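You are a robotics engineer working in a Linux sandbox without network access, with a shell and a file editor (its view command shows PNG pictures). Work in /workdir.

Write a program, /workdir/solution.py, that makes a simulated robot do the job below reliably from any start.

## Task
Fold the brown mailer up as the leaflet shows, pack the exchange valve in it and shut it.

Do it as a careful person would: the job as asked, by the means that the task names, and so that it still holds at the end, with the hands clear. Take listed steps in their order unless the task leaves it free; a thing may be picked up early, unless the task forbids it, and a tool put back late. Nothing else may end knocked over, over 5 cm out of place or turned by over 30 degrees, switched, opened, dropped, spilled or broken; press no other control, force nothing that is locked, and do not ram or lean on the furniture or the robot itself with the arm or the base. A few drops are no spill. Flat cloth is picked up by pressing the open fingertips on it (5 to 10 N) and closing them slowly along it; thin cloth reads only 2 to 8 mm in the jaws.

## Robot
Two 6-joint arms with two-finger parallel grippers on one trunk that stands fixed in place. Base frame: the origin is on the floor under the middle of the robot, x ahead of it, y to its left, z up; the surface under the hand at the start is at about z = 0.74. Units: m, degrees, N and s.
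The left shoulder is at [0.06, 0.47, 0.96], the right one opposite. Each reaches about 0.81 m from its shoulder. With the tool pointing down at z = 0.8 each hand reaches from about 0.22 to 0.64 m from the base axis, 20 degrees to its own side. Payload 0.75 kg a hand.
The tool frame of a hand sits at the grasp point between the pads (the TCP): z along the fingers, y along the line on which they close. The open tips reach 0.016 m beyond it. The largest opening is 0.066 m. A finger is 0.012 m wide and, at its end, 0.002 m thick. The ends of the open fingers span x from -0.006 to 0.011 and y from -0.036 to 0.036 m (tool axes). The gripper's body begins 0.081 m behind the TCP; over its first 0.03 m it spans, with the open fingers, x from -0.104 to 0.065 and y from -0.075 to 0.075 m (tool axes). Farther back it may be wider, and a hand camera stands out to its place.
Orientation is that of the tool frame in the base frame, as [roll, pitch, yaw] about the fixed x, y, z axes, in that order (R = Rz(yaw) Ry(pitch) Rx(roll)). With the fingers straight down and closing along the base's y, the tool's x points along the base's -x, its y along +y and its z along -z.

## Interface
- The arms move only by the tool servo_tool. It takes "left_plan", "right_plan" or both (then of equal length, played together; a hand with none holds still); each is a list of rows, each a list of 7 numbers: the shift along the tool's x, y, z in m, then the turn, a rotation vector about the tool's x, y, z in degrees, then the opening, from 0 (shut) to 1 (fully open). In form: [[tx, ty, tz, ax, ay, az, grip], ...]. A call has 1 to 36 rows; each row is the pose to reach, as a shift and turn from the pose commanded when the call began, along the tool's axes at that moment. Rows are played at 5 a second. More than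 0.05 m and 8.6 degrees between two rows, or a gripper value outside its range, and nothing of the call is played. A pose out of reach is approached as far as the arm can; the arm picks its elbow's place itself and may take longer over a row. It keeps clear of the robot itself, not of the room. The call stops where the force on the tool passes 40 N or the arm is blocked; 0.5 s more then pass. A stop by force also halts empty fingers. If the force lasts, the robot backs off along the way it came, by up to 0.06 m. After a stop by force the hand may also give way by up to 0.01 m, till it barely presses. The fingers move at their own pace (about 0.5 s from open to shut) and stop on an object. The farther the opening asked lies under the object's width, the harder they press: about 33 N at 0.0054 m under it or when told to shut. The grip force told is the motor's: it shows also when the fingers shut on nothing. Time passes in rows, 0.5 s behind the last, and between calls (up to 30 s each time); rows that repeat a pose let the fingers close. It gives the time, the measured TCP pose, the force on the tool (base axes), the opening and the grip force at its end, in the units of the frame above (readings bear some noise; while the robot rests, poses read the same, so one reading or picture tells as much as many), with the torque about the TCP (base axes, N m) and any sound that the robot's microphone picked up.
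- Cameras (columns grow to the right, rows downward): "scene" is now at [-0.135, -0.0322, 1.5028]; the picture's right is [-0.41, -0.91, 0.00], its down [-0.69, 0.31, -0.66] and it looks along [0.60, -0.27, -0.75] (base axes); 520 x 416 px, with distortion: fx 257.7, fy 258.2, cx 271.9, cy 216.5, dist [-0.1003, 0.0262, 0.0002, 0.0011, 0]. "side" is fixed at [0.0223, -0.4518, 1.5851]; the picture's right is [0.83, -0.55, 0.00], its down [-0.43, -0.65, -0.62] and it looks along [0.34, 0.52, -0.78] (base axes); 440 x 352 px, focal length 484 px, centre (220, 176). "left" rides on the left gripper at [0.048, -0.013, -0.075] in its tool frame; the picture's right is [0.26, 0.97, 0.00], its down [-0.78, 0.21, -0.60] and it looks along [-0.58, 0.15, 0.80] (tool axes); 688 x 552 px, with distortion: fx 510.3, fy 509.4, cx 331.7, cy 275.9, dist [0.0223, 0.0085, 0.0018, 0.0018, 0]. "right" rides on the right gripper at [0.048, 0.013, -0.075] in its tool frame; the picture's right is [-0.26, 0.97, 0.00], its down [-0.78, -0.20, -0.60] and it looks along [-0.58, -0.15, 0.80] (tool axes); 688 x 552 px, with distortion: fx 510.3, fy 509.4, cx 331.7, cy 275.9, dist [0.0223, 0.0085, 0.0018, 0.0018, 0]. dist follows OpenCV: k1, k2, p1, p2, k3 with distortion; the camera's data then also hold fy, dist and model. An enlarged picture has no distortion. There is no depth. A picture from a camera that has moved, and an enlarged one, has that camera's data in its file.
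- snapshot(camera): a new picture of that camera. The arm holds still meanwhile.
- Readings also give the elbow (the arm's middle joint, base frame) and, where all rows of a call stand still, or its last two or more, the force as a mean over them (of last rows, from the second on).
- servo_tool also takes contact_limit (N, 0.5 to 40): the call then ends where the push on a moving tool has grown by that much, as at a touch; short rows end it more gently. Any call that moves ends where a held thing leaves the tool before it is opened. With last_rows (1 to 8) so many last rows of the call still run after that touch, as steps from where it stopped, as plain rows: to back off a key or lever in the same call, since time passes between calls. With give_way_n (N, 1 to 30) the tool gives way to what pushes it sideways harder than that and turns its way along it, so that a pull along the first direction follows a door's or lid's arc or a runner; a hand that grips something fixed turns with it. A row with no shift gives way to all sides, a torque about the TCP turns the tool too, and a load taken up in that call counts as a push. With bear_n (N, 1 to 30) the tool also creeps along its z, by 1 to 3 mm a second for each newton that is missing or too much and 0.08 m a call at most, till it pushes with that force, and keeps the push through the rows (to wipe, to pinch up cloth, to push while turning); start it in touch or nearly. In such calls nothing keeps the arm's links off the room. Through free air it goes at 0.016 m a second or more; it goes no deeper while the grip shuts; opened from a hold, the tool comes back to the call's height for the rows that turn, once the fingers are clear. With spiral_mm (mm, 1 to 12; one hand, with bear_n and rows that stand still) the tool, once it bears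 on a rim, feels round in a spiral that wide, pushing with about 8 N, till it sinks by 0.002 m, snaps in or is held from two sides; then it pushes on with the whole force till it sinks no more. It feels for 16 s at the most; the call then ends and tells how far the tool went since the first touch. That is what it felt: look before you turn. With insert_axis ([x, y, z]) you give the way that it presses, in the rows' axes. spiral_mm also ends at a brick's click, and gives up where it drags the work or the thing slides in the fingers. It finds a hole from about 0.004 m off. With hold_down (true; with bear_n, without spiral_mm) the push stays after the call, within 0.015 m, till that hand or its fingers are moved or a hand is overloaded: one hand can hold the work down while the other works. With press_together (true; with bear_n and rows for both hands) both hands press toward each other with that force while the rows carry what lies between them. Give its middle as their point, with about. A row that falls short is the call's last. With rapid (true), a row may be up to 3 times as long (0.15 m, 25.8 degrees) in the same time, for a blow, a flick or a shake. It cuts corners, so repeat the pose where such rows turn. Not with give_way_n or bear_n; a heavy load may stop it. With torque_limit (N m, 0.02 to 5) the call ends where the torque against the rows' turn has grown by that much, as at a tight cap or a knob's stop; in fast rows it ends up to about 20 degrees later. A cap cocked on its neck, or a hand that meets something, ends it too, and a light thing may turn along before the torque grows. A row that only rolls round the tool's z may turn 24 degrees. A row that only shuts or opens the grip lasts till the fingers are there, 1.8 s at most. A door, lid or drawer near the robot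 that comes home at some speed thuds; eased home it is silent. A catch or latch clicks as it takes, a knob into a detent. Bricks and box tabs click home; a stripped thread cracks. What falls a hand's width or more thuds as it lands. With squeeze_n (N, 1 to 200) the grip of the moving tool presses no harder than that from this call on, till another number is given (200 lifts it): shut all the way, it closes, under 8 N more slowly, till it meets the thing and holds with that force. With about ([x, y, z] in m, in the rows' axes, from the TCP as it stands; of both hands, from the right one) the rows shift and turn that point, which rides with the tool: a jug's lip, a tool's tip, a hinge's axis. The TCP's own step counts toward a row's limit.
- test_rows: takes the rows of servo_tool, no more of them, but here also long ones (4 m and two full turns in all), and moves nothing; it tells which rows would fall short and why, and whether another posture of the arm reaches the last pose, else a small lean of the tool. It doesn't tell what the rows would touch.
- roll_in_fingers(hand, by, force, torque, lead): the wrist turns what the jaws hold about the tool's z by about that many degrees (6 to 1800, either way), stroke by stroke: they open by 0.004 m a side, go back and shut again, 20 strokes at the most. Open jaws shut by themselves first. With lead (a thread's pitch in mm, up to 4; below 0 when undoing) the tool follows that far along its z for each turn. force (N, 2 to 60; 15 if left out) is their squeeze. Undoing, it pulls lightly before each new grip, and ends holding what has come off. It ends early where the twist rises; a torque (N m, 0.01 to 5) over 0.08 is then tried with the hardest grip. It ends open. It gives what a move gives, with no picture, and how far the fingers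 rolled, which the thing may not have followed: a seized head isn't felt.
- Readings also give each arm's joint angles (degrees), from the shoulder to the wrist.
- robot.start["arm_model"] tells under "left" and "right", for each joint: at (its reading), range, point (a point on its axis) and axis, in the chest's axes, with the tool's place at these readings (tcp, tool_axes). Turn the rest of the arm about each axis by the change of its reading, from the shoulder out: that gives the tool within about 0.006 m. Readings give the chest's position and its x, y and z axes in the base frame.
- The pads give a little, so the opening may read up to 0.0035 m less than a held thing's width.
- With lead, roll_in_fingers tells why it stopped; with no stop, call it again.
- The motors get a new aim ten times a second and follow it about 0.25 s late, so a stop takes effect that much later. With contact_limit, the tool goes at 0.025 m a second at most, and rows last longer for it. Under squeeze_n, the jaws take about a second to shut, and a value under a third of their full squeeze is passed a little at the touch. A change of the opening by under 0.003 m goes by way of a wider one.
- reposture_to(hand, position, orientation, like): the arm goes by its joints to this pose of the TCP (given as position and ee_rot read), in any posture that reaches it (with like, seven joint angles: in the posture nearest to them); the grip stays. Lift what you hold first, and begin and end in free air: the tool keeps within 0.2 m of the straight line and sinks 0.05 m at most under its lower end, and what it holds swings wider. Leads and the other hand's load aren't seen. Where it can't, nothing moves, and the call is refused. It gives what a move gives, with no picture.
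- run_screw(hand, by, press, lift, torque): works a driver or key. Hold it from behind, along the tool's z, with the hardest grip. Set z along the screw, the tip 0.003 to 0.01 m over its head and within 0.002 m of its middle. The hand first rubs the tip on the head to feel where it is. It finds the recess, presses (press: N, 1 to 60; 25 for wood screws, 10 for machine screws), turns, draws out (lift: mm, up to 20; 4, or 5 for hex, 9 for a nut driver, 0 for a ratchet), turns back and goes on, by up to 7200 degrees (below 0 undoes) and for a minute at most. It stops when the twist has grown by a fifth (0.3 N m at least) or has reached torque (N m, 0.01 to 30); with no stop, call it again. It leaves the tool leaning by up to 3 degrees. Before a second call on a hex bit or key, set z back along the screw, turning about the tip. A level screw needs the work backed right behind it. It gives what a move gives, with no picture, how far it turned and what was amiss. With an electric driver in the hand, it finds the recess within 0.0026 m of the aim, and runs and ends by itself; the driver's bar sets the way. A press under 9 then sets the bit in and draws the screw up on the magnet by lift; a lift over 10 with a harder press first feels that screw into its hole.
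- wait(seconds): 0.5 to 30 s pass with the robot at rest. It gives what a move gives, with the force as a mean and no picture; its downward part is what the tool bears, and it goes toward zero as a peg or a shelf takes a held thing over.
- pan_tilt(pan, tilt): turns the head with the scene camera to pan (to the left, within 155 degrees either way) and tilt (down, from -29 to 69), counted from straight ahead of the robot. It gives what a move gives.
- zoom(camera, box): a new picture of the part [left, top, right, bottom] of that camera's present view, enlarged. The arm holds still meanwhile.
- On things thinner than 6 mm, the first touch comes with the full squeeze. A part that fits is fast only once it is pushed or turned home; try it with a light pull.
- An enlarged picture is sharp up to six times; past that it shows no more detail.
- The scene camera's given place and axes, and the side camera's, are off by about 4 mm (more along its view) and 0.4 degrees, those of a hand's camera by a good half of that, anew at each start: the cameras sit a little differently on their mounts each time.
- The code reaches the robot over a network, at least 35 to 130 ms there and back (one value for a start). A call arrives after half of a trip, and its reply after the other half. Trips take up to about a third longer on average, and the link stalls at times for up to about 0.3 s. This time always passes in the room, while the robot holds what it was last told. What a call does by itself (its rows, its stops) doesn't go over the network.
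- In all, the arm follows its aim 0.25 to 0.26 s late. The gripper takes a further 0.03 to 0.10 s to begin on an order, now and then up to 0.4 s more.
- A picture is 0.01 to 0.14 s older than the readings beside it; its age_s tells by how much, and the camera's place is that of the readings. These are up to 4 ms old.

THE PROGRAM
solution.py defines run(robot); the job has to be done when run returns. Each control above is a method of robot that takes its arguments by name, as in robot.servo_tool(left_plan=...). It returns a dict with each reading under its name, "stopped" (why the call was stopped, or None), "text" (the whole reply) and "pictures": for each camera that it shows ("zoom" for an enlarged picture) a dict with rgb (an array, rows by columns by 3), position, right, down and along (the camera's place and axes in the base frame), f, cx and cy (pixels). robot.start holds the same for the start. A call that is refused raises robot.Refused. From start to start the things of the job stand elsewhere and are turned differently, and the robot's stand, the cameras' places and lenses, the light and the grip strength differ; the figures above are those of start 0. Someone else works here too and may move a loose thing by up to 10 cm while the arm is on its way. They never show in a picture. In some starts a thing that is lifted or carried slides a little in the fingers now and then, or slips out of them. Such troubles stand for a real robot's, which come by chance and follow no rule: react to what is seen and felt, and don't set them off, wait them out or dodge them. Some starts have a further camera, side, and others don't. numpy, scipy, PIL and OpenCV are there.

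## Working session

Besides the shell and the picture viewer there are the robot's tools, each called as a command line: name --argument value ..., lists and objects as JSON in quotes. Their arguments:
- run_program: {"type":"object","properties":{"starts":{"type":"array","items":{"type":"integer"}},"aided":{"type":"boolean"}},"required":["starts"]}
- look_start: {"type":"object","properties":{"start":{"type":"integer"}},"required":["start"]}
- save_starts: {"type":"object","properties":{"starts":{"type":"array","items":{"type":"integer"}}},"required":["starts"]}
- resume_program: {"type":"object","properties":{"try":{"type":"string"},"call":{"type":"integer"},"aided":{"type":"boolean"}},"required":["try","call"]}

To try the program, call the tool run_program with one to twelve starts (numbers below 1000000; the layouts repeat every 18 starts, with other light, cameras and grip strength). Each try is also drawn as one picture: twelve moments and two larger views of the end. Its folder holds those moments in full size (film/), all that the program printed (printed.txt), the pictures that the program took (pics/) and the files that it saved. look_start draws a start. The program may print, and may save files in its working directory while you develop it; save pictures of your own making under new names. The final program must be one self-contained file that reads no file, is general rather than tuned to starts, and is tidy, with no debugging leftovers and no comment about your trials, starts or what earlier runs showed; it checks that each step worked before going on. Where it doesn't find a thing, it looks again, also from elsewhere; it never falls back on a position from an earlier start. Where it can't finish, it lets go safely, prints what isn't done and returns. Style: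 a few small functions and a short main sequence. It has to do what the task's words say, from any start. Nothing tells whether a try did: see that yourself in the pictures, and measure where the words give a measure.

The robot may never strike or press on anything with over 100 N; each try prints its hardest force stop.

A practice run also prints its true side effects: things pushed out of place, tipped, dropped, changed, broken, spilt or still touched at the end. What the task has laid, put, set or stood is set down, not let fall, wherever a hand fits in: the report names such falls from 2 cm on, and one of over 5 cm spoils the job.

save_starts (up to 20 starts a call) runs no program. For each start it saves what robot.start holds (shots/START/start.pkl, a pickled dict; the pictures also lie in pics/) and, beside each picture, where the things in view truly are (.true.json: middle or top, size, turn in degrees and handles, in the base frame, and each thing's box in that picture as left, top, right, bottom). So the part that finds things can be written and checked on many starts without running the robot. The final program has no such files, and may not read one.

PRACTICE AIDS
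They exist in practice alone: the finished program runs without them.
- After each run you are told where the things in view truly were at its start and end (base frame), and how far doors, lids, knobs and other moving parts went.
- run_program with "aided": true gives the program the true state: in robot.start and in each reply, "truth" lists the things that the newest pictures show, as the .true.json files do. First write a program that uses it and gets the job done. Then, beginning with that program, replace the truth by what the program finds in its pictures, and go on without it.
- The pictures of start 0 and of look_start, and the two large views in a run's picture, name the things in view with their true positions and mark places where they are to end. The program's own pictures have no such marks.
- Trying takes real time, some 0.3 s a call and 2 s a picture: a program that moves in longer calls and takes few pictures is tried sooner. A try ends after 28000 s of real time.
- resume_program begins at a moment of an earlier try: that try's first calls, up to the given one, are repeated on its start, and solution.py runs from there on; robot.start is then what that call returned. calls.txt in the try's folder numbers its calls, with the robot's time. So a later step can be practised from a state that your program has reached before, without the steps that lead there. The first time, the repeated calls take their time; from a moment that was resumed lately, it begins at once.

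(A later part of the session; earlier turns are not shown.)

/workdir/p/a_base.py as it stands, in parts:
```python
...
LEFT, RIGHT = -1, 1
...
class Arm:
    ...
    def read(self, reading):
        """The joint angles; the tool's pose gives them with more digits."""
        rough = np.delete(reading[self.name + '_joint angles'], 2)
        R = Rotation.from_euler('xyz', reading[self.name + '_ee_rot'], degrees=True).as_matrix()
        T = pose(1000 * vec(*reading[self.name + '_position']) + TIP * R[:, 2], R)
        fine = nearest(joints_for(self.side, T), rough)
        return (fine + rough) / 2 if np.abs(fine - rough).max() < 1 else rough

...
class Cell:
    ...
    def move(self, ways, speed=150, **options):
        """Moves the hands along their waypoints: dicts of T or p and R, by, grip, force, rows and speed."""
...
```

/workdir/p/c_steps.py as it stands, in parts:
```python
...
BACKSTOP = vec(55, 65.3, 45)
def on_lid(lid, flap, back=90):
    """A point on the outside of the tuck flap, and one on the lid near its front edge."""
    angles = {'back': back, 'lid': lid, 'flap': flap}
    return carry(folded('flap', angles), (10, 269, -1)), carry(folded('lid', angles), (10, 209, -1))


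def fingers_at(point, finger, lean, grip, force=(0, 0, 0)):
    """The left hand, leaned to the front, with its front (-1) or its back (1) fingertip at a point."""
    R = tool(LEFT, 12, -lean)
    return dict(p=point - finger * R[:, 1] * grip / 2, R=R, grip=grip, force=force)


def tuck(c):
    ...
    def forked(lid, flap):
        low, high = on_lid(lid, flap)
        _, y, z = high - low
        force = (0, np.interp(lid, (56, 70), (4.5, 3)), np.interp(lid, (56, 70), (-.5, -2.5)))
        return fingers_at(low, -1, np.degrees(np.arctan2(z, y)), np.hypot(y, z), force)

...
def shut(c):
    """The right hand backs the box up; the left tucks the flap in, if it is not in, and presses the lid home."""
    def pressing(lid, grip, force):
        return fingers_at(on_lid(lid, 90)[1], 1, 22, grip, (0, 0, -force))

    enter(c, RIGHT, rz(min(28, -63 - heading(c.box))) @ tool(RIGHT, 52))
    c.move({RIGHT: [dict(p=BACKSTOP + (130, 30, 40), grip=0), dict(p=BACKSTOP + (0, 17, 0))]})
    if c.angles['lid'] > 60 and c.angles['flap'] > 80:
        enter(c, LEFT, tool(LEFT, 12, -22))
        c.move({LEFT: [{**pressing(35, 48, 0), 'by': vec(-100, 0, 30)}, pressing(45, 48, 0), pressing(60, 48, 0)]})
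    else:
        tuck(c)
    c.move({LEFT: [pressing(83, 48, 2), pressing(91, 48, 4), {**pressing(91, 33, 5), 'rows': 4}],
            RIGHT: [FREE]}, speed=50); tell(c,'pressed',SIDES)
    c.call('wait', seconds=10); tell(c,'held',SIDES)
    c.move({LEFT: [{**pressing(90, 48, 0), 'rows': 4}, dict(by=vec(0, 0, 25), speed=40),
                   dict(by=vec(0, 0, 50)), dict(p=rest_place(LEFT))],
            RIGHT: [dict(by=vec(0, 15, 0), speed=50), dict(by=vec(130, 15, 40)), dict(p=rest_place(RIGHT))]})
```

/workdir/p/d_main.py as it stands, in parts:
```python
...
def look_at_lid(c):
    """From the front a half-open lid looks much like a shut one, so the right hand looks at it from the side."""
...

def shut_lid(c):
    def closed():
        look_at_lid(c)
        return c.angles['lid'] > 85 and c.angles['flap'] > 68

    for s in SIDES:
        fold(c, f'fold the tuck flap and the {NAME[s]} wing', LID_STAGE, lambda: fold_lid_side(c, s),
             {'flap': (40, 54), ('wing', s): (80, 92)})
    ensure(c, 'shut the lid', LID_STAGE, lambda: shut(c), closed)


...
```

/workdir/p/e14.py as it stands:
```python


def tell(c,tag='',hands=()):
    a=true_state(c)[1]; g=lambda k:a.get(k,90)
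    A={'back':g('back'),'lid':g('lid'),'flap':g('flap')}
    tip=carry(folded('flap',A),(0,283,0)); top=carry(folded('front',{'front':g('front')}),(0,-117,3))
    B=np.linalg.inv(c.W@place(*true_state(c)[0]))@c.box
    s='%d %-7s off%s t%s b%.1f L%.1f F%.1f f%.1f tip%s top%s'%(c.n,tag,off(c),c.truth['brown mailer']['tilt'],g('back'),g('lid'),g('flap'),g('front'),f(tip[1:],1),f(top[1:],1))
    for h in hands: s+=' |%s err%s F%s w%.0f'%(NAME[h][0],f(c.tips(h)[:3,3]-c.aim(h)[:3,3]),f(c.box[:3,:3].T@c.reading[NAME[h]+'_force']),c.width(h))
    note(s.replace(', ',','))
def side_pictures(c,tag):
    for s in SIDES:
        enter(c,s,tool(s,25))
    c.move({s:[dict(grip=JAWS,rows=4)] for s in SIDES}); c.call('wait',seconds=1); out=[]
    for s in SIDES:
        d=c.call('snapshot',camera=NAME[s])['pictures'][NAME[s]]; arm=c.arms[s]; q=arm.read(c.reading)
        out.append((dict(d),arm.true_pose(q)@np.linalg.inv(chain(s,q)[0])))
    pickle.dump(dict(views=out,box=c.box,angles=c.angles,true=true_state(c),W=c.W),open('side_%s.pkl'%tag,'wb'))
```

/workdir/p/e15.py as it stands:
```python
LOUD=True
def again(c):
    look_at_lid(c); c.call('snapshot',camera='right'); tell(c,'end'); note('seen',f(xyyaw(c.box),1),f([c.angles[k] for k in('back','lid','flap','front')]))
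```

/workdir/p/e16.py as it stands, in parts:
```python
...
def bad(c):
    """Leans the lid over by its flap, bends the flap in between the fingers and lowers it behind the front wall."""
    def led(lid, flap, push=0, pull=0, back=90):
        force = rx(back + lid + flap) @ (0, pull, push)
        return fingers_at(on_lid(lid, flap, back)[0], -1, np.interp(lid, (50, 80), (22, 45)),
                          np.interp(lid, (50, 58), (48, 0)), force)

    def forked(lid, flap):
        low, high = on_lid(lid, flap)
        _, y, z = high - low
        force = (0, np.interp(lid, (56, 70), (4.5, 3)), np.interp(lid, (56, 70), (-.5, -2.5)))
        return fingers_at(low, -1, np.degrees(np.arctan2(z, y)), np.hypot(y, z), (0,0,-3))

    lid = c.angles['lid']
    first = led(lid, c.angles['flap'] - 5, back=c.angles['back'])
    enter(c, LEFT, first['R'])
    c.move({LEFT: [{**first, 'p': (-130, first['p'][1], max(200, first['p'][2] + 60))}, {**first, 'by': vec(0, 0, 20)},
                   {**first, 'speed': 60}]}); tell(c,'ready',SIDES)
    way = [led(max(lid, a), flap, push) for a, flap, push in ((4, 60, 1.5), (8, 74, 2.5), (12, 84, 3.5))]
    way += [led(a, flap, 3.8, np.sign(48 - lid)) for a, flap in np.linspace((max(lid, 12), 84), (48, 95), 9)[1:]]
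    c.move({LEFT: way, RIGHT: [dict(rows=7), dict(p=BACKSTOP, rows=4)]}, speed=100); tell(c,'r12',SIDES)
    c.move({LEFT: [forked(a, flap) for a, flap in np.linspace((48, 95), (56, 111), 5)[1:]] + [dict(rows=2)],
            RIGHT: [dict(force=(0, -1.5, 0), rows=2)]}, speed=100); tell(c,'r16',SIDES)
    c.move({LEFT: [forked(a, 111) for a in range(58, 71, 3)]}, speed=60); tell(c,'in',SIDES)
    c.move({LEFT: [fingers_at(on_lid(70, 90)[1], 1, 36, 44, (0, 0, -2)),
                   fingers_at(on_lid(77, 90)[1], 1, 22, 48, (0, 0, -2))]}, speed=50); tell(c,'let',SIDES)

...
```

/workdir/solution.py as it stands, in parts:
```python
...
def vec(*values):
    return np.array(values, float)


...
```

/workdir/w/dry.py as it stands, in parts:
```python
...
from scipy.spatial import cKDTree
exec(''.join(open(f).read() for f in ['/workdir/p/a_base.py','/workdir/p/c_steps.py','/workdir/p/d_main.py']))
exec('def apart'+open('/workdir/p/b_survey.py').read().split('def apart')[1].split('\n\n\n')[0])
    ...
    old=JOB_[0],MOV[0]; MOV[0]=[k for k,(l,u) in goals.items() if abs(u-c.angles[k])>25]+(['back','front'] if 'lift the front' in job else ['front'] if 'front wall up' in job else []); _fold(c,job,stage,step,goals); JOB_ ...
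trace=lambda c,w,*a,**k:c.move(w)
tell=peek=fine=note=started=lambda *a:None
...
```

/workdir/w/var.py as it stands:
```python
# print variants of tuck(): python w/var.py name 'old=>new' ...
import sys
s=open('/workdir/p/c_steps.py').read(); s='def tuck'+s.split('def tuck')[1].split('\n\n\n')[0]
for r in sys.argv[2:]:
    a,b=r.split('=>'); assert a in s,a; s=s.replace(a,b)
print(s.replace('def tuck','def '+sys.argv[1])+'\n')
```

```bash
cd /workdir; python - <<'E'
def sub(fn,a,b,n=1):
    s=open(fn).read(); assert s.count(a)==n,(fn,a,s.count(a)); open(fn,'w').write(s.replace(a,b))
C='p/c_steps.py'; D='p/d_main.py'
sub(C,'''        return fingers_at(on_lid(lid, flap, back)[0], -1, np.interp(lid, (50, 80), (22, 45)),
                          np.interp(lid, (50, 58), (48, 0)), force)
''','''        return fingers_at(on_lid(lid, flap, back)[0], -1, np.interp(lid, (50, 80), (22, 45)), 48, force)
''')
sub(C,'(56, 111)','(56, 116)'); sub(C,'forked(a, 111)','forked(a, 116)')
sub(C,'''    c.move({RIGHT: [dict(p=BACKSTOP + (130, 30, 40), grip=0), dict(p=BACKSTOP + (0, 17, 0))]})
''','''    c.move({RIGHT: [dict(p=BACKSTOP + (130, 30, 40), grip=0), dict(p=BACKSTOP + (0, 17, 0))]})
    if c.angles['lid'] > 30:        # Behind an upright lid, the back wall still leans out.
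        c.move({RIGHT: [dict(p=BACKSTOP, rows=4)]})
''')
sub(D,'''def shut_lid(c):
''','''def shut_lid(c):
    def step():
        if c.angles['lid'] > 15:    # Sliding the box into place may have moved a lid that hangs over it.
            look_at_lid(c)
        shut(c)

''')
sub(D,"lambda: shut(c), closed)","step, closed)")
E
(cat p/e14.py p/e15.py; python w/var.py bad 'np.hypot(y, z), force)=>np.hypot(y, z), (0,0,-3))' '116=>108'; echo "def run(robot):
    global tuck,LOUD
    c=restore(robot); good=tuck; tuck=bad; LOUD=False; shut(c); again(c); LOUD=True; tell(c,'first'); tuck=good
    for k in range(2):
        if c.angles['lid']>85: break
        centre(c,*LID_STAGE); shut(c); again(c)") > p/e16.py; ./mk p/e16.py 091_start81 304
```

```text
(no output)
```

resume_program --try "091_start81" --call 304 --aided true

```text
start 81: the program ran to its end; ended at 1044 s after 36 calls; force stops 0; side effects: none; picture: runs/097_start81/film.png
truly, at the start (base frame, m): brown mailer middle [0.331, 0.122, 0.741], turned -91.0 degrees; exchange valve middle [0.255, -0.172, 0.763], turned 132.0 degrees; brown mailer inside top [0.335, 0.122, 0.743], turned -91.0 degrees; brown mailer right inner wall middle [0.327, -0.069, 0.741], turned to 0.0 degrees (shut 90.0, open 0.0); brown mailer right wall top middle [0.328, -0.037, 0.741], turned to 0.0 degrees (shut 90.0, open 0.0); brown mailer right outer wall middle [0.328, -0.005, 0.741], turned to -0.0 degrees (shut 90.0, open 0.0); brown mailer right back ear middle [0.415, 0.0, 0.741], turned to 0.0 degrees (shut 90.0, open 0.0); brown mailer right front ear middle [0.242, 0.003, 0.741], turned to -0.0 degrees (shut 90.0, open 0.0); brown mailer left outer wall middle [0.333, 0.25, 0.741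], turned to -0.0 degrees (shut 90.0, open 0.0); brown mailer left wall top middle [0.334, 0.282, 0.741], turned to 0.0 degrees (shut 90.0, open 0.0); brown mailer left back ear middle [0.42, 0.242, 0.741], turned to 0.0 degrees (shut 90.0, open 0.0); brown mailer left inner wall middle [0.334, 0.314, 0.741], turned to 0.0 degrees (shut 90.0, open 0.0); brown mailer right lid wing middle [0.504, 0.011, 0.741], turned to 0.0 degrees (shut 90.0, open 0.0); brown mailer left front ear middle [0.246, 0.245, 0.741], turned to -0.0 degrees (shut 90.0, open 0.0); brown mailer back wall middle [0.419, 0.121, 0.741], turned to -0.0 degrees (shut 90.0, open 0.0); brown mailer front wall middle [0.243, 0.124, 0.741], turned to 0.0 degrees (shut 90.0, open 0.0)
truly, at the end (base frame, m): brown mailer middle [0.408, -0.01, 0.741], turned -94.0 degrees; exchange valve middle [0.411, -0.011, 0.766], turned 87.0 degrees; brown mailer inside top [0.412, -0.011, 0.743], turned -94.0 degrees; brown mailer left wall top middle [0.415, 0.085, 0.8], turned to 85.7 degrees (shut 90.0, open 0.0); brown mailer right wall top middle [0.401, -0.105, 0.8], turned to 89.3 degrees (shut 90.0, open 0.0); brown mailer left outer wall middle [0.415, 0.088, 0.771], turned to 89.5 degrees (shut 90.0, open 0.0); brown mailer left front ear middle [0.381, 0.087, 0.77], turned to 89.5 degrees (shut 90.0, open 0.0); brown mailer right outer wall middle [0.401, -0.109, 0.771], turned to 89.5 degrees (shut 90.0, open 0.0); brown mailer left inner wall middle [0.415, 0.081, 0.771], turned to 93.5 degrees (shut 90.0, open 0.0); brown mailer left lid wing middle [0.414, 0.077, 0.776], turned to 89.7 degrees (shut 90.0, open 0.0); brown mailer right front ear middle [0.368, -0.103, 0.77], turned to 89.5 degrees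 (shut 90.0, open 0.0); brown mailer right inner wall middle [0.401, -0.101, 0.771], turned to 90.0 degrees (shut 90.0, open 0.0); brown mailer right lid wing middle [0.402, -0.097, 0.776], turned to 90.6 degrees (shut 90.0, open 0.0); brown mailer right back ear middle [0.433, -0.108, 0.769], turned to 89.5 degrees (shut 90.0, open 0.0); brown mailer lid middle [0.408, -0.01, 0.797], turned to 91.2 degrees (shut 90.0, open 0.0); brown mailer front wall middle [0.348, -0.006, 0.77], turned to 88.3 degrees (shut 90.0, open 0.0)
truly, parts that move: brown mailer right inner wall turns from 90 (shut) to 0 (open) degrees: 0 at the start, 0 to 90 on the way, 90 at the end; brown mailer right wall top turns from 90 (shut) to 0 (open) degrees: 0 at the start, 0 to 89.3 on the way, 89.3 at the end; brown mailer right outer wall turns from 90 (shut) to 0 (open) degrees: -0 at the start, -0 to 89.5 on the way, 89.5 at the end; brown mailer right back ear turns from 90 (shut) to 0 (open) degrees: 0 at the start, 0 to 89.5 on the way, 89.5 at the end; brown mailer right front ear turns from 90 (shut) to 0 (open) degrees: -0 at the start, -0 to 89.5 on the way, 89.5 at the end; brown mailer left outer wall turns from 90 (shut) to 0 (open) degrees: -0 at the start, -0 to 89.5 on the way, 89.5 at the end; brown mailer left wall top turns from 90 (shut) to 0 (open) degrees: 0 at the start, 0 to 85.7 on the way, 85.7 at the end; brown mailer left back ear turns from 90 (shut) to 0 (open) degrees: 0 at the start, 0 to 0 on the way, 0 at the end
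resume 091_start81:304
305 resumed off[-1.5,1.5,-0.2] t0 b90.0 L-0.9 F48.1 f91.2 tip[23.9,210.0] top[-56.3,59.5]
322 first   off[-0.1,1.7,-0.0] t0 b91.3 L53.4 F50.5 f91.3 tip[-85.7,113.5] top[-56.2,59.5]
327 ready   off[-0.1,1.7,0.0] t0 b91.3 L53.4 F50.5 f91.3 tip[-85.7,113.5] top[-56.2,59.5] |l err[1,-2,-1] F[-1,-1,1] w48 |r err[0,0,2] F[-3,5,-2] w0
328 r12     off[-0.2,3.7,0.0] t0 b91.3 L49.5 F92.0 f91.3 tip[-63.2,91.5] top[-56.2,59.5] |l err[1,-2,-3] F[-5,-5,1] w48 |r err[0,0,3] F[-2,4,-2] w0
329 r16     off[-2.2,5.6,-2.0] t0 b91.3 L57.2 F112.9 f91.3 tip[-48.8,68.4] top[-56.2,59.5] |l err[-1,1,0] F[1,-2,2] w38 |r err[0,1,3] F[-1,5,-3] w0
330 in      off[-2.2,5.6,-2.0] t0 b91.3 L70.7 F108.8 f91.3 tip[-51.6,43.2] top[-56.2,59.5] |l err[-1,-1,0] F[0,-3,4] w38 |r err[0,1,3] F[-2,6,-2] w0
331 let     off[-2.2,5.6,-2.0] t0 b91.3 L77.1 F99.1 f88.4 tip[-57.8,31.0] top[-59.1,59.5] |l err[-1,2,-1] F[-4,0,2] w49 |r err[-1,0,4] F[-2,4,-2] w0
332 pressed off[-2.2,4.6,-2.0] t0 b91.3 L91.0 F88.5 f88.4 tip[-57.1,3.4] top[-59.1,59.5] |l err[-2,-1,-1] F[-5,-4,7] w34 |r err[-1,-1,5] F[1,-2,0] w0
333 held    off[-2.2,4.6,-2.0] t0 b91.3 L91.1 F88.5 f88.3 tip[-57.0,3.2] top[-59.2,59.5] |l err[-1,-1,-1] F[-5,-4,8] w33 |r err[-1,0,6] F[1,-2,0] w0
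336 LOOK [408,-10,-94] q0.97 {front+5 flap~+20 Lt+6 Li-4 Rt+4} off[-1.1,2.0,0.2] t0 b91.3 L91.2 F88.5 f88.3 tip[-56.9,3.0] top[-59.2,59.5]
340 end     off[-1.1,2.0,0.2] t0 b91.3 L91.2 F88.5 f88.3 tip[-56.9,3.0] top[-59.2,59.5]
seen [405.0, -5.2, -94.2] [89, 92, 79, 93]
```

```bash
cd /workdir; python - <<'E'
def sub(fn,a,b,n=1):
    s=open(fn).read(); assert s.count(a)==n,(fn,a,s.count(a)); open(fn,'w').write(s.replace(a,b))
sub('p/c_steps.py','''        force = (0, np.interp(lid, (56, 70), (4.5, 3)), np.interp(lid, (56, 70), (-.5, -2.5)))
''','''        force = vec(0, 4.5, -.5) - np.interp(lid, (56, 70), (0, 1)) * vec(0, 1.5, 2)
''')
sub('p/c_steps.py',"# Behind an upright lid, the back wall still leans out.","# While the lid is upright, the back wall leans out and needs the room.")
E
./mkfinal; cp solution.py final_098.py; diff final_091.py solution.py; python -m pyflakes solution.py 2>/dev/null; LID="(398,-3,-92)" ST="(54,55)" python w/dry.py 3 shut 2>&1 | tail -5
```

```text
1398 lines
621a622,629
> def hand_view(c, side):
>     """A picture from a calibrated hand, with the pose that its camera truly has."""
>     arm = c.arms[side]
>     picture, q = snapshot(c, arm), arm.read(c.reading)
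>     picture.pose = arm.true_pose(q) @ np.linalg.inv(chain(side, q)[0]) @ picture.pose
>     return picture
> 
> 
629,632c637,638
<     for s, arm in c.arms.items():
<         picture, q = snapshot(c, arm), arm.read(c.reading)
<         picture.pose = arm.true_pose(q) @ np.linalg.inv(chain(s, q)[0]) @ picture.pose
<         yield picture
---
>     for s in SIDES:
>         yield hand_view(c, s)
659a666,667
>         if apart(box, c.box) > 20:      # From so far off, a fit may stop halfway.
>             box, angles = track([picture], box, c.angles, guesses or [{}])
1199,1200c1207
<         return fingers_at(on_lid(lid, flap, back)[0], -1, np.interp(lid, (50, 80), (22, 45)),
<                           np.interp(lid, (50, 58), (48, 0)), force)
---
>         return fingers_at(on_lid(lid, flap, back)[0], -1, np.interp(lid, (50, 80), (22, 45)), 48, force)
1205c1212,1213
<         return fingers_at(low, -1, np.degrees(np.arctan2(z, y)), np.hypot(y, z), rx(90 + lid) @ (0, -2.5, 1.5))
---
>         force = vec(0, 4.5, -.5) - np.interp(lid, (56, 70), (0, 1)) * vec(0, 1.5, 2)
>         return fingers_at(low, -1, np.degrees(np.arctan2(z, y)), np.hypot(y, z), force)
1215c1223
<     c.move({LEFT: [forked(a, flap) for a, flap in np.linspace((48, 95), (56, 111), 5)[1:]] + [dict(rows=2)],
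---
>     c.move({LEFT: [forked(a, flap) for a, flap in np.linspace((48, 95), (56, 116), 5)[1:]] + [dict(rows=2)],
1217c1225
<     c.move({LEFT: [forked(a, 111) for a in range(58, 71, 3)]}, speed=60)
---
>     c.move({LEFT: [forked(a, 116) for a in range(58, 71, 3)]}, speed=60)
1228a1237,1238
>     if c.angles['lid'] > 30:        # While the lid is upright, the back wall leans out and needs the room.
>         c.move({RIGHT: [dict(p=BACKSTOP, rows=4)]})
1346a1357,1368
> def look_at_lid(c):
>     """From the front a half-open lid looks much like a shut one, so the right hand looks at it from the side."""
>     guesses = [{'lid': lid, 'flap': flap} for lid, flap in LID_STATES]
>     c.call('wait', seconds=5)
>     c.angles['back'] = 90
>     look(c, *guesses)
>     enter(c, RIGHT, tool(RIGHT, 25))
>     c.move({RIGHT: [dict(grip=JAWS, rows=6)]})
>     _, angles = track([hand_view(c, RIGHT)], c.box, c.angles, guesses)
>     c.angles.update(lid=angles['lid'], flap=angles['flap'])
> 
> 
1347a1370,1374
>     def step():
>         if c.angles['lid'] > 15:    # Sliding the box into place may have moved a lid that hangs over it.
>             look_at_lid(c)
>         shut(c)
> 
1349,1352c1376,1377
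<         c.call('wait', seconds=5)
<         c.angles['back'] = 90
<         look(c, *({'lid': lid, 'flap': flap} for lid, flap in LID_STATES))
<         return c.angles['lid'] > 83 and c.angles['flap'] > 72
---
>         look_at_lid(c)
>         return c.angles['lid'] > 85 and c.angles['flap'] > 68
1357c1382
<     ensure(c, 'shut the lid', LID_STAGE, lambda: shut(c), closed)
---
>     ensure(c, 'shut the lid', LID_STAGE, step, closed)
    JOB_[0]=job; step()
                 ~~~~^^
  File "<string>", line 984, in step
  File "<string>", line 977, in look_at_lid
NameError: name 'track' is not defined. Did you mean: 'trace'?
```

```bash
cd /workdir; sed -i 's/^trace=lambda c,w/look_at_lid=lambda c:enter(c,RIGHT,tool(RIGHT,25))\ntrace=lambda c,w/' w/dry.py; for L in "(398,-3,-92)" "(380,5,-88)" "(410,-10,-96)"; do for ST in "(3,54)" "(54,55)"; do echo $L $ST; LID=$L ST=$ST python w/dry.py 3 "shut the" 2>&1 | grep -v "^centre" | cut -c1-200; done; done; cmp solution.py final_098.py
```

```text
(398,-3,-92) (3,54)
shut the lid 1 N q1<60 q3 47..57 q4 69..85 q5 -128..-111 step 6 lid 0@[55,70,45] Rwing 0@[55,65,45] back 1@[55,65,45] Rback ear 4@[55,65,45] Router 7@[55,65,45]
shut the lid -1 N q1<41 q3 -87..2 q4 36..70 q5 -68..43 step 13 flap 0@[10,4,166] front 6@[10,-37,77]
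(398,-3,-92) (54,55)
shut the lid 1 N q1<60 q3 27..57 q4 60..85 q5 -128..-85 step 6 back 1@[55,65,45] lid 1@[55,65,45] Rback ear 4@[55,65,45] Router 7@[55,65,45] Rwing 3@[55,65,45]
shut the lid -1 N q1<40 q3 -87..2 q4 35..49 q5 -68..43 step 13 lid 0@[10,-52,74] flap 0@[10,-29,111] front 6@[10,-37,77]
(380,5,-88) (3,54)
shut the lid 1 N q1<59 q3 47..57 q4 68..85 q5 -128..-111 step 6 lid 0@[55,70,45] Rwing 0@[55,65,45] back 1@[55,65,45] flap 8@[55,65,45] Rback ear 2@[55,65,45] Router 4@[55,65,45] Rtop 7@[55,65,45] Rin
shut the lid -1 N q1<41 q3 -83..-2 q4 37..67 q5 -56..44 step 11 flap 0@[10,4,166] front 6@[10,-37,77] slab 27@[10,-38,78]
(380,5,-88) (54,55)
shut the lid 1 N q1<59 q3 27..57 q4 61..85 q5 -128..-88 step 6 back 1@[55,65,45] lid 0@[55,65,45] Rback ear 2@[55,65,45] Router 4@[55,65,45] Rtop 7@[55,65,45] Rinner 7@[55,65,45] Rwing 2@[55,65,45]
shut the lid -1 N q1<41 q3 -83..-2 q4 36..51 q5 -56..44 step 11 lid 0@[10,-52,74] flap 0@[10,-29,111] front 6@[10,-37,77] slab 27@[10,-38,78]
(410,-10,-96) (3,54)
shut the lid 1 N q1<57 q3 48..58 q4 66..82 q5 -128..-112 step 6 lid 0@[55,70,45] Rwing 0@[55,65,45] back 1@[55,65,45] Rback ear 4@[55,65,45] Router 7@[55,65,45]
shut the lid -1 N q1<46 q3 -92..6 q4 32..74 q5 -77..44 step 15 flap 0@[10,4,166] front 6@[10,-37,77]
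(410,-10,-96) (54,55)
shut the lid 1 N q1<57 q3 27..58 q4 58..82 q5 -128..-81 step 6 back 1@[55,65,45] lid 1@[55,65,45] Rback ear 4@[55,65,45] Router 7@[55,65,45] Rwing 3@[55,65,45]
shut the lid -1 N q1<40 q3 -92..6 q4 32..47 q5 -77..44 step 15 lid 0@[10,-52,74] flap 0@[10,-29,111] front 6@[10,-37,77]
```

run_program --starts '[99,100,101,102,103,104,105,106,107,108]' --aided false

```text
start 99: the program ran to its end; ended at 958 s after 318 calls; force stops 0; side effects: none; picture: runs/098_start99/film.png
truly, at the start (base frame, m): brown mailer middle [0.331, 0.122, 0.741], turned -91.0 degrees; exchange valve middle [0.255, -0.172, 0.763], turned 132.0 degrees; brown mailer inside top [0.335, 0.122, 0.743], turned -91.0 degrees; brown mailer right inner wall middle [0.327, -0.069, 0.741], turned to 0.0 degrees (shut 90.0, open 0.0); brown mailer left back ear middle [0.42, 0.242, 0.741], turned to 0.0 degrees (shut 90.0, open 0.0); brown mailer right wall top middle [0.328, -0.037, 0.741], turned to 0.0 degrees (shut 90.0, open 0.0); brown mailer right outer wall middle [0.328, -0.005, 0.741], turned to -0.0 degrees (shut 90.0, open 0.0); brown mailer left lid wing middle [0.508, 0.227, 0.741], turned to 0.0 degrees (shut 90.0, open 0.0); brown mailer left outer wall middle [0.333, 0.25, 0.741], turned to -0.0 degrees (shut 90.0, open 0.0); brown mailer back wall middle [0.419, 0.121, 0.741], turned to -0.0 degrees (shut 90.0, open 0.0); brown mailer left wall top middle [0.334, 0.282, 0.741], turned to 0.0 degrees (shut 90.0, open 0.0); brown mailer right back ear middle [0.415, 0.0, 0.741], turned to 0.0 degrees (shut 90.0, open 0.0); brown mailer left inner wall middle [0.334, 0.314, 0.741], turned to 0.0 degrees (shut 90.0, open 0.0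); brown mailer right front ear middle [0.242, 0.003, 0.741], turned to -0.0 degrees (shut 90.0, open 0.0); brown mailer lid middle [0.505, 0.119, 0.741], turned to -0.0 degrees (shut 90.0, open 0.0); brown mailer left front ear middle [0.246, 0.245, 0.741], turned to -0.0 degrees (shut 90.0, open 0.0)
truly, at the end (base frame, m): brown mailer middle [0.403, -0.004, 0.741], turned -92.0 degrees; exchange valve middle [0.407, -0.006, 0.766], turned 87.0 degrees; brown mailer inside top [0.407, -0.004, 0.743], turned -92.0 degrees; brown mailer left wall top middle [0.406, 0.091, 0.8], turned to 85.8 degrees (shut 90.0, open 0.0); brown mailer right wall top middle [0.4, -0.099, 0.8], turned to 87.4 degrees (shut 90.0, open 0.0); brown mailer left outer wall middle [0.406, 0.095, 0.771], turned to 89.5 degrees (shut 90.0, open 0.0); brown mailer left front ear middle [0.372, 0.092, 0.77], turned to 89.5 degrees (shut 90.0, open 0.0); brown mailer right outer wall middle [0.4, -0.102, 0.771], turned to 89.5 degrees (shut 90.0, open 0.0); brown mailer left inner wall middle [0.406, 0.088, 0.771], turned to 93.5 degrees (shut 90.0, open 0.0); brown mailer right front ear middle [0.367, -0.098, 0.77], turned to 89.5 degrees (shut 90.0, open 0.0); brown mailer left lid wing middle [0.406, 0.083, 0.776], turned to 90.8 degrees (shut 90.0, open 0.0); brown mailer right inner wall middle [0.4, -0.095, 0.771], turned to 91.9 degrees (shut 90.0, open 0.0); brown mailer right lid wing middle [0.401, -0.09, 0.776], turned to 91.9 degrees (shut 90.0, open 0.0); brown mailer left back ear middle [0.438, 0.09, 0.769], turned to 89.5 degrees (shut 90.0, open 0.0); brown mailer right back ear middle [0.433, -0.1, 0.769], turned to 89.5 degrees (shut 90.0, open 0.0); brown mailer lid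 middle [0.404, -0.004, 0.797], turned to 91.4 degrees (shut 90.0, open 0.0)
truly, parts that move: brown mailer right inner wall turns from 90 (shut) to 0 (open) degrees: 0 at the start, -0.1 to 109.8 on the way, 91.9 at the end; brown mailer left back ear turns from 90 (shut) to 0 (open) degrees: 0 at the start, -56.3 to 151.6 on the way, 89.5 at the end; brown mailer right wall top turns from 90 (shut) to 0 (open) degrees: 0 at the start, -1.6 to 98.5 on the way, 87.4 at the end; brown mailer right outer wall turns from 90 (shut) to 0 (open) degrees: -0 at the start, -0 to 90.6 on the way, 89.5 at the end; brown mailer left lid wing turns from 90 (shut) to 0 (open) degrees: 0 at the start, -17.6 to 153.9 on the way, 90.8 at the end; brown mailer left outer wall turns from 90 (shut) to 0 (open) degrees: -0 at the start, -0 to 90.5 on the way, 89.5 at the end; brown mailer back wall turns from 90 (shut) to 0 (open) degrees: -0 at the start, -0 to 155.5 on the way, 91.3 at the end; brown mailer left wall top turns from 90 (shut) to 0 (open) degrees: 0 at the start, 0 to 99.1 on the way, 85.8 at the end
set the valve aside: a move was stopped (stopped in row 5 (right hand): the force on the tool changed by as much as was asked; the commanded pose now lies on the row's line, as far along as the tool got)
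The mailer is folded, packed and shut.

start 100: the program ran to its end; ended at 959 s after 313 calls; force stops 0; side effects: none; picture: runs/098_start100/film.png
truly, at the start (base frame, m): brown mailer middle [0.323, -0.024, 0.741], turned -101.0 degrees; exchange valve middle [0.446, -0.252, 0.763], turned 21.0 degrees; brown mailer inside top [0.327, -0.025, 0.743], turned -101.0 degrees; brown mailer left outer wall middle [0.348, 0.101, 0.741], turned to -0.0 degrees (shut 90.0, open 0.0); brown mailer left wall top middle [0.354, 0.133, 0.741], turned to 0.0 degrees (shut 90.0, open 0.0); brown mailer left back ear middle [0.432, 0.078, 0.741], turned to 0.0 degrees (shut 90.0, open 0.0); brown mailer left front ear middle [0.262, 0.112, 0.741], turned to -0.0 degrees (shut 90.0, open 0.0); brown mailer left inner wall middle [0.36, 0.164, 0.741], turned to 0.0 degrees (shut 90.0, open 0.0); brown mailer back wall middle [0.409, -0.041, 0.741], turned to -0.0 degrees (shut 90.0, open 0.0); brown mailer front wall middle [0.237, -0.007, 0.741], turned to 0.0 degrees (shut 90.0, open 0.0); brown mailer left lid wing middle [0.516, 0.048, 0.741], turned to 0.0 degrees (shut 90.0, open 0.0); brown mailer lid middle [0.494, -0.058, 0.741], turned to -0.0 degrees (shut 90.0, open 0.0); brown mailer right inner wall middle [0.285, -0.212, 0.741], turned to 0.0 degrees (shut 90.0, open 0.0); brown mailer right wall top middle [0.291, -0.181, 0.741], turned to 0.0 degrees (shut 90.0, open 0.0); brown mailer right back ear middle [0.384, -0.16, 0.741], turned to 0.0 degrees (shut 90.0, open 0.0); brown mailer right outer wall middle [0.298, -0.149, 0.741], turned to -0.0 degrees (shut 90.0, open 0.0)
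truly, at the end (base frame, m): brown mailer middle [0.403, -0.005, 0.741], turned -92.0 degrees; exchange valve middle [0.408, -0.002, 0.766], turned 88.0 degrees; brown mailer inside top [0.407, -0.005, 0.743], turned -92.0 degrees; brown mailer right wall top middle [0.399, -0.1, 0.799], turned to 90.7 degrees (shut 90.0, open 0.0); brown mailer left wall top middle [0.406, 0.091, 0.8], turned to 85.6 degrees (shut 90.0, open 0.0); brown mailer right outer wall middle [0.399, -0.103, 0.771], turned to 89.5 degrees (shut 90.0, open 0.0); brown mailer left outer wall middle [0.407, 0.094, 0.771], turned to 89.5 degrees (shut 90.0, open 0.0); brown mailer left front ear middle [0.373, 0.092, 0.77], turned to 89.5 degrees (shut 90.0, open 0.0); brown mailer right front ear middle [0.366, -0.098, 0.77], turned to 89.5 degrees (shut 90.0, open 0.0); brown mailer right inner wall middle [0.399, -0.096, 0.771], turned to 88.6 degrees (shut 90.0, open 0.0); brown mailer right lid wing middle [0.399, -0.092, 0.776], turned to 89.9 degrees (shut 90.0, open 0.0); brown mailer left inner wall middle [0.406, 0.087, 0.772], turned to 93.7 degrees (shut 90.0, open 0.0); brown mailer left lid wing middle [0.406, 0.082, 0.776], turned to 90.8 degrees (shut 90.0, open 0.0); brown mailer right back ear middle [0.431, -0.101, 0.769], turned to 89.5 degrees (shut 90.0, open 0.0); brown mailer left back ear middle [0.439, 0.089, 0.769], turned to 89.5 degrees (shut 90.0, open 0.0); brown mailer lid middle [0.403, -0.005, 0.797], turned to 91.1 degrees (shut 90.0, open 0.0)
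truly, parts that move: brown mailer left outer wall turns from 90 (shut) to 0 (open) degrees: -0 at the start, -0 to 90.6 on the way, 89.5 at the end; brown mailer left wall top turns from 90 (shut) to 0 (open) degrees: 0 at the start, -0.1 to 98.9 on the way, 85.6 at the end; brown mailer left back ear turns from 90 (shut) to 0 (open) degrees: 0 at the start, -57.3 to 152.4 on the way, 89.5 at the end; brown mailer left front ear turns from 90 (shut) to 0 (open) degrees: -0 at the start, -27.9 to 148.2 on the way, 89.5 at the end; brown mailer left inner wall turns from 90 (shut) to 0 (open) degrees: 0 at the start, 0 to 103.5 on the way, 93.7 at the end; brown mailer back wall turns from 90 (shut) to 0 (open) degrees: -0 at the start, -0 to 155.8 on the way, 91.3 at the end; brown mailer front wall turns from 90 (shut) to 0 (open) degrees: 0 at the start, 0 to 148.4 on the way, 89 at the end; brown mailer left lid wing turns from 90 (shut) to 0 (open) degrees: 0 at the start, -15.5 to 154 on the way, 90.8 at the end
The mailer is folded, packed and shut.

start 101: the program ran to its end; ended at 966 s after 317 calls; force stops 0; side effects: none; picture: runs/098_start101/film.png
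truly, at the start (base frame, m): brown mailer middle [0.262, 0.213, 0.741], turned -87.0 degrees; exchange valve middle [0.441, -0.13, 0.763], turned -17.0 degrees; brown mailer inside top [0.266, 0.214, 0.743], turned -87.0 degrees; brown mailer right back ear middle [0.355, 0.097, 0.741], turned to 0.0 degrees (shut 90.0, open 0.0); brown mailer right inner wall middle [0.272, 0.022, 0.741], turned to 0.0 degrees (shut 90.0, open 0.0); brown mailer right wall top middle [0.27, 0.054, 0.741], turned to 0.0 degrees (shut 90.0, open 0.0); brown mailer right outer wall middle [0.268, 0.086, 0.741], turned to -0.0 degrees (shut 90.0, open 0.0); brown mailer right lid wing middle [0.443, 0.114, 0.741], turned to 0.0 degrees (shut 90.0, open 0.0); brown mailer right front ear middle [0.182, 0.088, 0.741], turned to -0.0 degrees (shut 90.0, open 0.0); brown mailer left back ear middle [0.343, 0.339, 0.741], turned to 0.0 degrees (shut 90.0, open 0.0); brown mailer back wall middle [0.35, 0.218, 0.741], turned to -0.0 degrees (shut 90.0, open 0.0); brown mailer left lid wing middle [0.432, 0.331, 0.741], turned to 0.0 degrees (shut 90.0, open 0.0); brown mailer left wall top middle [0.254, 0.373, 0.741], turned to 0.0 degrees (shut 90.0, open 0.0); brown mailer left inner wall middle [0.252, 0.405, 0.741], turned to 0.0 degrees (shut 90.0, open 0.0); brown mailer left outer wall middle [0.256, 0.341, 0.741], turned to -0.0 degrees (shut 90.0, open 0.0); brown mailer lid middle [0.436, 0.222, 0.741], turned to -0.0 degrees (shut 90.0, open 0.0)
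truly, at the end (base frame, m): brown mailer middle [0.403, -0.007, 0.741], turned -93.0 degrees; exchange valve middle [0.408, -0.006, 0.766], turned -95.0 degrees; brown mailer inside top [0.407, -0.007, 0.743], turned -93.0 degrees; brown mailer left wall top middle [0.408, 0.089, 0.8], turned to 87.6 degrees (shut 90.0, open 0.0); brown mailer right wall top middle [0.398, -0.102, 0.8], turned to 86.8 degrees (shut 90.0, open 0.0); brown mailer left outer wall middle [0.408, 0.092, 0.771], turned to 89.5 degrees (shut 90.0, open 0.0); brown mailer right outer wall middle [0.398, -0.105, 0.771], turned to 89.5 degrees (shut 90.0, open 0.0); brown mailer right front ear middle [0.365, -0.1, 0.77], turned to 89.5 degrees (shut 90.0, open 0.0); brown mailer left inner wall middle [0.408, 0.085, 0.771], turned to 91.7 degrees (shut 90.0, open 0.0); brown mailer left lid wing middle [0.408, 0.08, 0.776], turned to 90.4 degrees (shut 90.0, open 0.0); brown mailer right inner wall middle [0.398, -0.098, 0.771], turned to 92.5 degrees (shut 90.0, open 0.0); brown mailer right lid wing middle [0.399, -0.093, 0.776], turned to 92.0 degrees (shut 90.0, open 0.0); brown mailer left back ear middle [0.44, 0.087, 0.769], turned to 89.5 degrees (shut 90.0, open 0.0); brown mailer right back ear middle [0.431, -0.103, 0.769], turned to 89.5 degrees (shut 90.0, open 0.0); brown mailer lid middle [0.404, -0.007, 0.797], turned to 91.3 degrees (shut 90.0, open 0.0); brown mailer front wall middle [0.344, -0.004, 0.77], turned to 89.0 degrees (shut 90.0, open 0.0)
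truly, parts that move: brown mailer right back ear turns from 90 (shut) to 0 (open) degrees: 0 at the start, -64.2 to 154 on the way, 89.5 at the end; brown mailer right inner wall turns from 90 (shut) to 0 (open) degrees: 0 at the start, 0 to 111.9 on the way, 92.5 at the end; brown mailer right wall top turns from 90 (shut) to 0 (open) degrees: 0 at the start, -1.6 to 98.5 on the way, 86.8 at the end; brown mailer right outer wall turns from 90 (shut) to 0 (open) degrees: -0 at the start, -0.1 to 90.6 on the way, 89.5 at the end; brown mailer right lid wing turns from 90 (shut) to 0 (open) degrees: 0 at the start, 0 to 156.4 on the way, 92 at the end; brown mailer right front ear turns from 90 (shut) to 0 (open) degrees: -0 at the start, -34.8 to 156 on the way, 89.5 at the end; brown mailer left back ear turns from 90 (shut) to 0 (open) degrees: 0 at the start, -64.2 to 154.4 on the way, 89.5 at the end; brown mailer back wall turns from 90 (shut) to 0 (open) degrees: -0 at the start, -0 to 157.9 on the way, 91.3 at the end
The mailer is folded, packed and shut.

start 102: the program ran to its end; ended at 992 s after 326 calls; force stops 0; side effects: none; picture: runs/098_start102/film.png
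truly, at the start (base frame, m): brown mailer middle [0.252, 0.181, 0.741], turned -104.0 degrees; exchange valve middle [0.503, -0.156, 0.763], turned -174.0 degrees; brown mailer inside top [0.256, 0.18, 0.743], turned -104.0 degrees; brown mailer left back ear middle [0.365, 0.278, 0.741], turned to 0.0 degrees (shut 90.0, open 0.0); brown mailer left outer wall middle [0.282, 0.305, 0.741], turned to -0.0 degrees (shut 90.0, open 0.0); brown mailer left wall top middle [0.29, 0.337, 0.741], turned to 0.0 degrees (shut 90.0, open 0.0); brown mailer left inner wall middle [0.297, 0.367, 0.741], turned to 0.0 degrees (shut 90.0, open 0.0); brown mailer left lid wing middle [0.448, 0.245, 0.741], turned to 0.0 degrees (shut 90.0, open 0.0); brown mailer back wall middle [0.338, 0.16, 0.741], turned to -0.0 degrees (shut 90.0, open 0.0); brown mailer left front ear middle [0.196, 0.319, 0.741], turned to -0.0 degrees (shut 90.0, open 0.0); brown mailer lid middle [0.422, 0.14, 0.741], turned to -0.0 degrees (shut 90.0, open 0.0); brown mailer front wall middle [0.167, 0.202, 0.741], turned to 0.0 degrees (shut 90.0, open 0.0); brown mailer right lid wing middle [0.397, 0.034, 0.741], turned to 0.0 degrees (shut 90.0, open 0.0); brown mailer right back ear middle [0.308, 0.043, 0.741], turned to 0.0 degrees (shut 90.0, open 0.0); brown mailer tuck flap middle [0.502, 0.121, 0.741], turned to -0.0 degrees (shut 90.0, open 0.0); brown mailer right inner wall middle [0.207, -0.005, 0.741], turned to 0.0 degrees (shut 90.0, open 0.0)
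truly, at the end (base frame, m): brown mailer middle [0.403, -0.013, 0.741], turned -93.0 degrees; exchange valve middle [0.407, -0.015, 0.766], turned -95.0 degrees; brown mailer inside top [0.407, -0.013, 0.743], turned -93.0 degrees; brown mailer left wall top middle [0.408, 0.082, 0.8], turned to 88.0 degrees (shut 90.0, open 0.0); brown mailer right wall top middle [0.398, -0.108, 0.8], turned to 87.2 degrees (shut 90.0, open 0.0); brown mailer left outer wall middle [0.408, 0.086, 0.771], turned to 89.5 degrees (shut 90.0, open 0.0); brown mailer left front ear middle [0.374, 0.084, 0.77], turned to 89.5 degrees (shut 90.0, open 0.0); brown mailer right outer wall middle [0.398, -0.111, 0.771], turned to 89.5 degrees (shut 90.0, open 0.0); brown mailer left inner wall middle [0.408, 0.079, 0.771], turned to 91.2 degrees (shut 90.0, open 0.0); brown mailer left lid wing middle [0.407, 0.074, 0.776], turned to 91.6 degrees (shut 90.0, open 0.0); brown mailer right inner wall middle [0.398, -0.104, 0.771], turned to 92.0 degrees (shut 90.0, open 0.0); brown mailer right lid wing middle [0.398, -0.099, 0.776], turned to 92.4 degrees (shut 90.0, open 0.0); brown mailer left back ear middle [0.44, 0.081, 0.769], turned to 89.5 degrees (shut 90.0, open 0.0); brown mailer right back ear middle [0.43, -0.109, 0.769], turned to 89.5 degrees (shut 90.0, open 0.0); brown mailer lid middle [0.403, -0.013, 0.797], turned to 91.2 degrees (shut 90.0, open 0.0); brown mailer front wall middle [0.343, -0.009, 0.77], turned to 89.0 degrees (shut 90.0, open 0.0)
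truly, parts that move: brown mailer left back ear turns from 90 (shut) to 0 (open) degrees: 0 at the start, -59.9 to 151.9 on the way, 89.5 at the end; brown mailer left outer wall turns from 90 (shut) to 0 (open) degrees: -0 at the start, -0 to 90.5 on the way, 89.5 at the end; brown mailer left wall top turns from 90 (shut) to 0 (open) degrees: 0 at the start, -0.1 to 99.1 on the way, 88 at the end; brown mailer left inner wall turns from 90 (shut) to 0 (open) degrees: 0 at the start, 0 to 99.2 on the way, 91.2 at the end; brown mailer left lid wing turns from 90 (shut) to 0 (open) degrees: 0 at the start, -16.2 to 155.1 on the way, 91.6 at the end; brown mailer back wall turns from 90 (shut) to 0 (open) degrees: -0 at the start, -0 to 156.6 on the way, 91.3 at the end; brown mailer left front ear turns from 90 (shut) to 0 (open) degrees: -0 at the start, -28.8 to 151.7 on the way, 89.5 at the end; brown mailer lid turns from 90 (shut) to 0 (open) degrees: -0 at the start, -4.9 to 91.2 on the way, 91.2 at the end
The mailer is folded, packed and shut.

start 103: the program ran to its end; ended at 1004 s after 322 calls; force stops 0; side effects: none; picture: runs/098_start103/film.png
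truly, at the start (base frame, m): brown mailer middle [0.303, 0.164, 0.741], turned -111.0 degrees; exchange valve middle [0.426, -0.125, 0.763], turned -109.0 degrees; brown mailer inside top [0.307, 0.162, 0.743], turned -111.0 degrees; brown mailer right inner wall middle [0.234, -0.015, 0.741], turned to 0.0 degrees (shut 90.0, open 0.0); brown mailer right wall top middle [0.245, 0.015, 0.741], turned to 0.0 degrees (shut 90.0, open 0.0); brown mailer right back ear middle [0.34, 0.019, 0.741], turned to 0.0 degrees (shut 90.0, open 0.0); brown mailer right outer wall middle [0.257, 0.045, 0.741], turned to -0.0 degrees (shut 90.0, open 0.0); brown mailer right lid wing middle [0.428, -0.001, 0.741], turned to 0.0 degrees (shut 90.0, open 0.0); brown mailer left outer wall middle [0.35, 0.282, 0.741], turned to -0.0 degrees (shut 90.0, open 0.0); brown mailer right front ear middle [0.179, 0.082, 0.741], turned to -0.0 degrees (shut 90.0, open 0.0); brown mailer left wall top middle [0.361, 0.313, 0.741], turned to 0.0 degrees (shut 90.0, open 0.0); brown mailer left back ear middle [0.428, 0.245, 0.741], turned to 0.0 degrees (shut 90.0, open 0.0); brown mailer left inner wall middle [0.373, 0.342, 0.741], turned to 0.0 degrees (shut 90.0, open 0.0); brown mailer left front ear middle [0.266, 0.308, 0.741], turned to -0.0 degrees (shut 90.0, open 0.0); brown mailer back wall middle [0.385, 0.132, 0.741], turned to -0.0 degrees (shut 90.0, open 0.0); brown mailer front wall middle [0.222, 0.195, 0.741], turned to 0.0 degrees (shut 90.0, open 0.0)
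truly, at the end (base frame, m): brown mailer middle [0.405, -0.011, 0.741], turned -92.0 degrees; exchange valve middle [0.409, -0.011, 0.766], turned -93.0 degrees; brown mailer inside top [0.409, -0.011, 0.743], turned -92.0 degrees; brown mailer left wall top middle [0.409, 0.084, 0.8], turned to 89.7 degrees (shut 90.0, open 0.0); brown mailer right wall top middle [0.401, -0.106, 0.8], turned to 88.3 degrees (shut 90.0, open 0.0); brown mailer left outer wall middle [0.409, 0.088, 0.771], turned to 89.5 degrees (shut 90.0, open 0.0); brown mailer right outer wall middle [0.401, -0.109, 0.771], turned to 89.5 degrees (shut 90.0, open 0.0); brown mailer left front ear middle [0.375, 0.086, 0.77], turned to 89.5 degrees (shut 90.0, open 0.0); brown mailer right front ear middle [0.368, -0.104, 0.77], turned to 89.5 degrees (shut 90.0, open 0.0); brown mailer left inner wall middle [0.408, 0.081, 0.771], turned to 89.6 degrees (shut 90.0, open 0.0); brown mailer left lid wing middle [0.409, 0.076, 0.776], turned to 90.5 degrees (shut 90.0, open 0.0); brown mailer right inner wall middle [0.402, -0.102, 0.771], turned to 91.0 degrees (shut 90.0, open 0.0); brown mailer right lid wing middle [0.402, -0.098, 0.776], turned to 89.3 degrees (shut 90.0, open 0.0); brown mailer left back ear middle [0.441, 0.083, 0.769], turned to 89.5 degrees (shut 90.0, open 0.0); brown mailer right back ear middle [0.434, -0.107, 0.769], turned to 89.5 degrees (shut 90.0, open 0.0); brown mailer lid middle [0.406, -0.011, 0.797], turned to 91.4 degrees (shut 90.0, open 0.0)
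truly, parts that move: brown mailer right inner wall turns from 90 (shut) to 0 (open) degrees: 0 at the start, 0 to 100.3 on the way, 91 at the end; brown mailer right wall top turns from 90 (shut) to 0 (open) degrees: 0 at the start, -1.6 to 98.4 on the way, 88.3 at the end; brown mailer right back ear turns from 90 (shut) to 0 (open) degrees: 0 at the start, -64.1 to 154.5 on the way, 89.5 at the end; brown mailer right outer wall turns from 90 (shut) to 0 (open) degrees: -0 at the start, -0.1 to 90.6 on the way, 89.5 at the end; brown mailer right lid wing turns from 90 (shut) to 0 (open) degrees: 0 at the start, 0 to 156.7 on the way, 89.3 at the end; brown mailer left outer wall turns from 90 (shut) to 0 (open) degrees: -0 at the start, -0 to 90.6 on the way, 89.5 at the end; brown mailer right front ear turns from 90 (shut) to 0 (open) degrees: -0 at the start, -31.6 to 157.8 on the way, 89.5 at the end; brown mailer left wall top turns from 90 (shut) to 0 (open) degrees: 0 at the start, -0.1 to 98.7 on the way, 89.7 at the end
The mailer is folded, packed and shut.

start 104: the program ran to its end; ended at 968 s after 317 calls; force stops 0; side effects: none; picture: runs/098_start104/film.png
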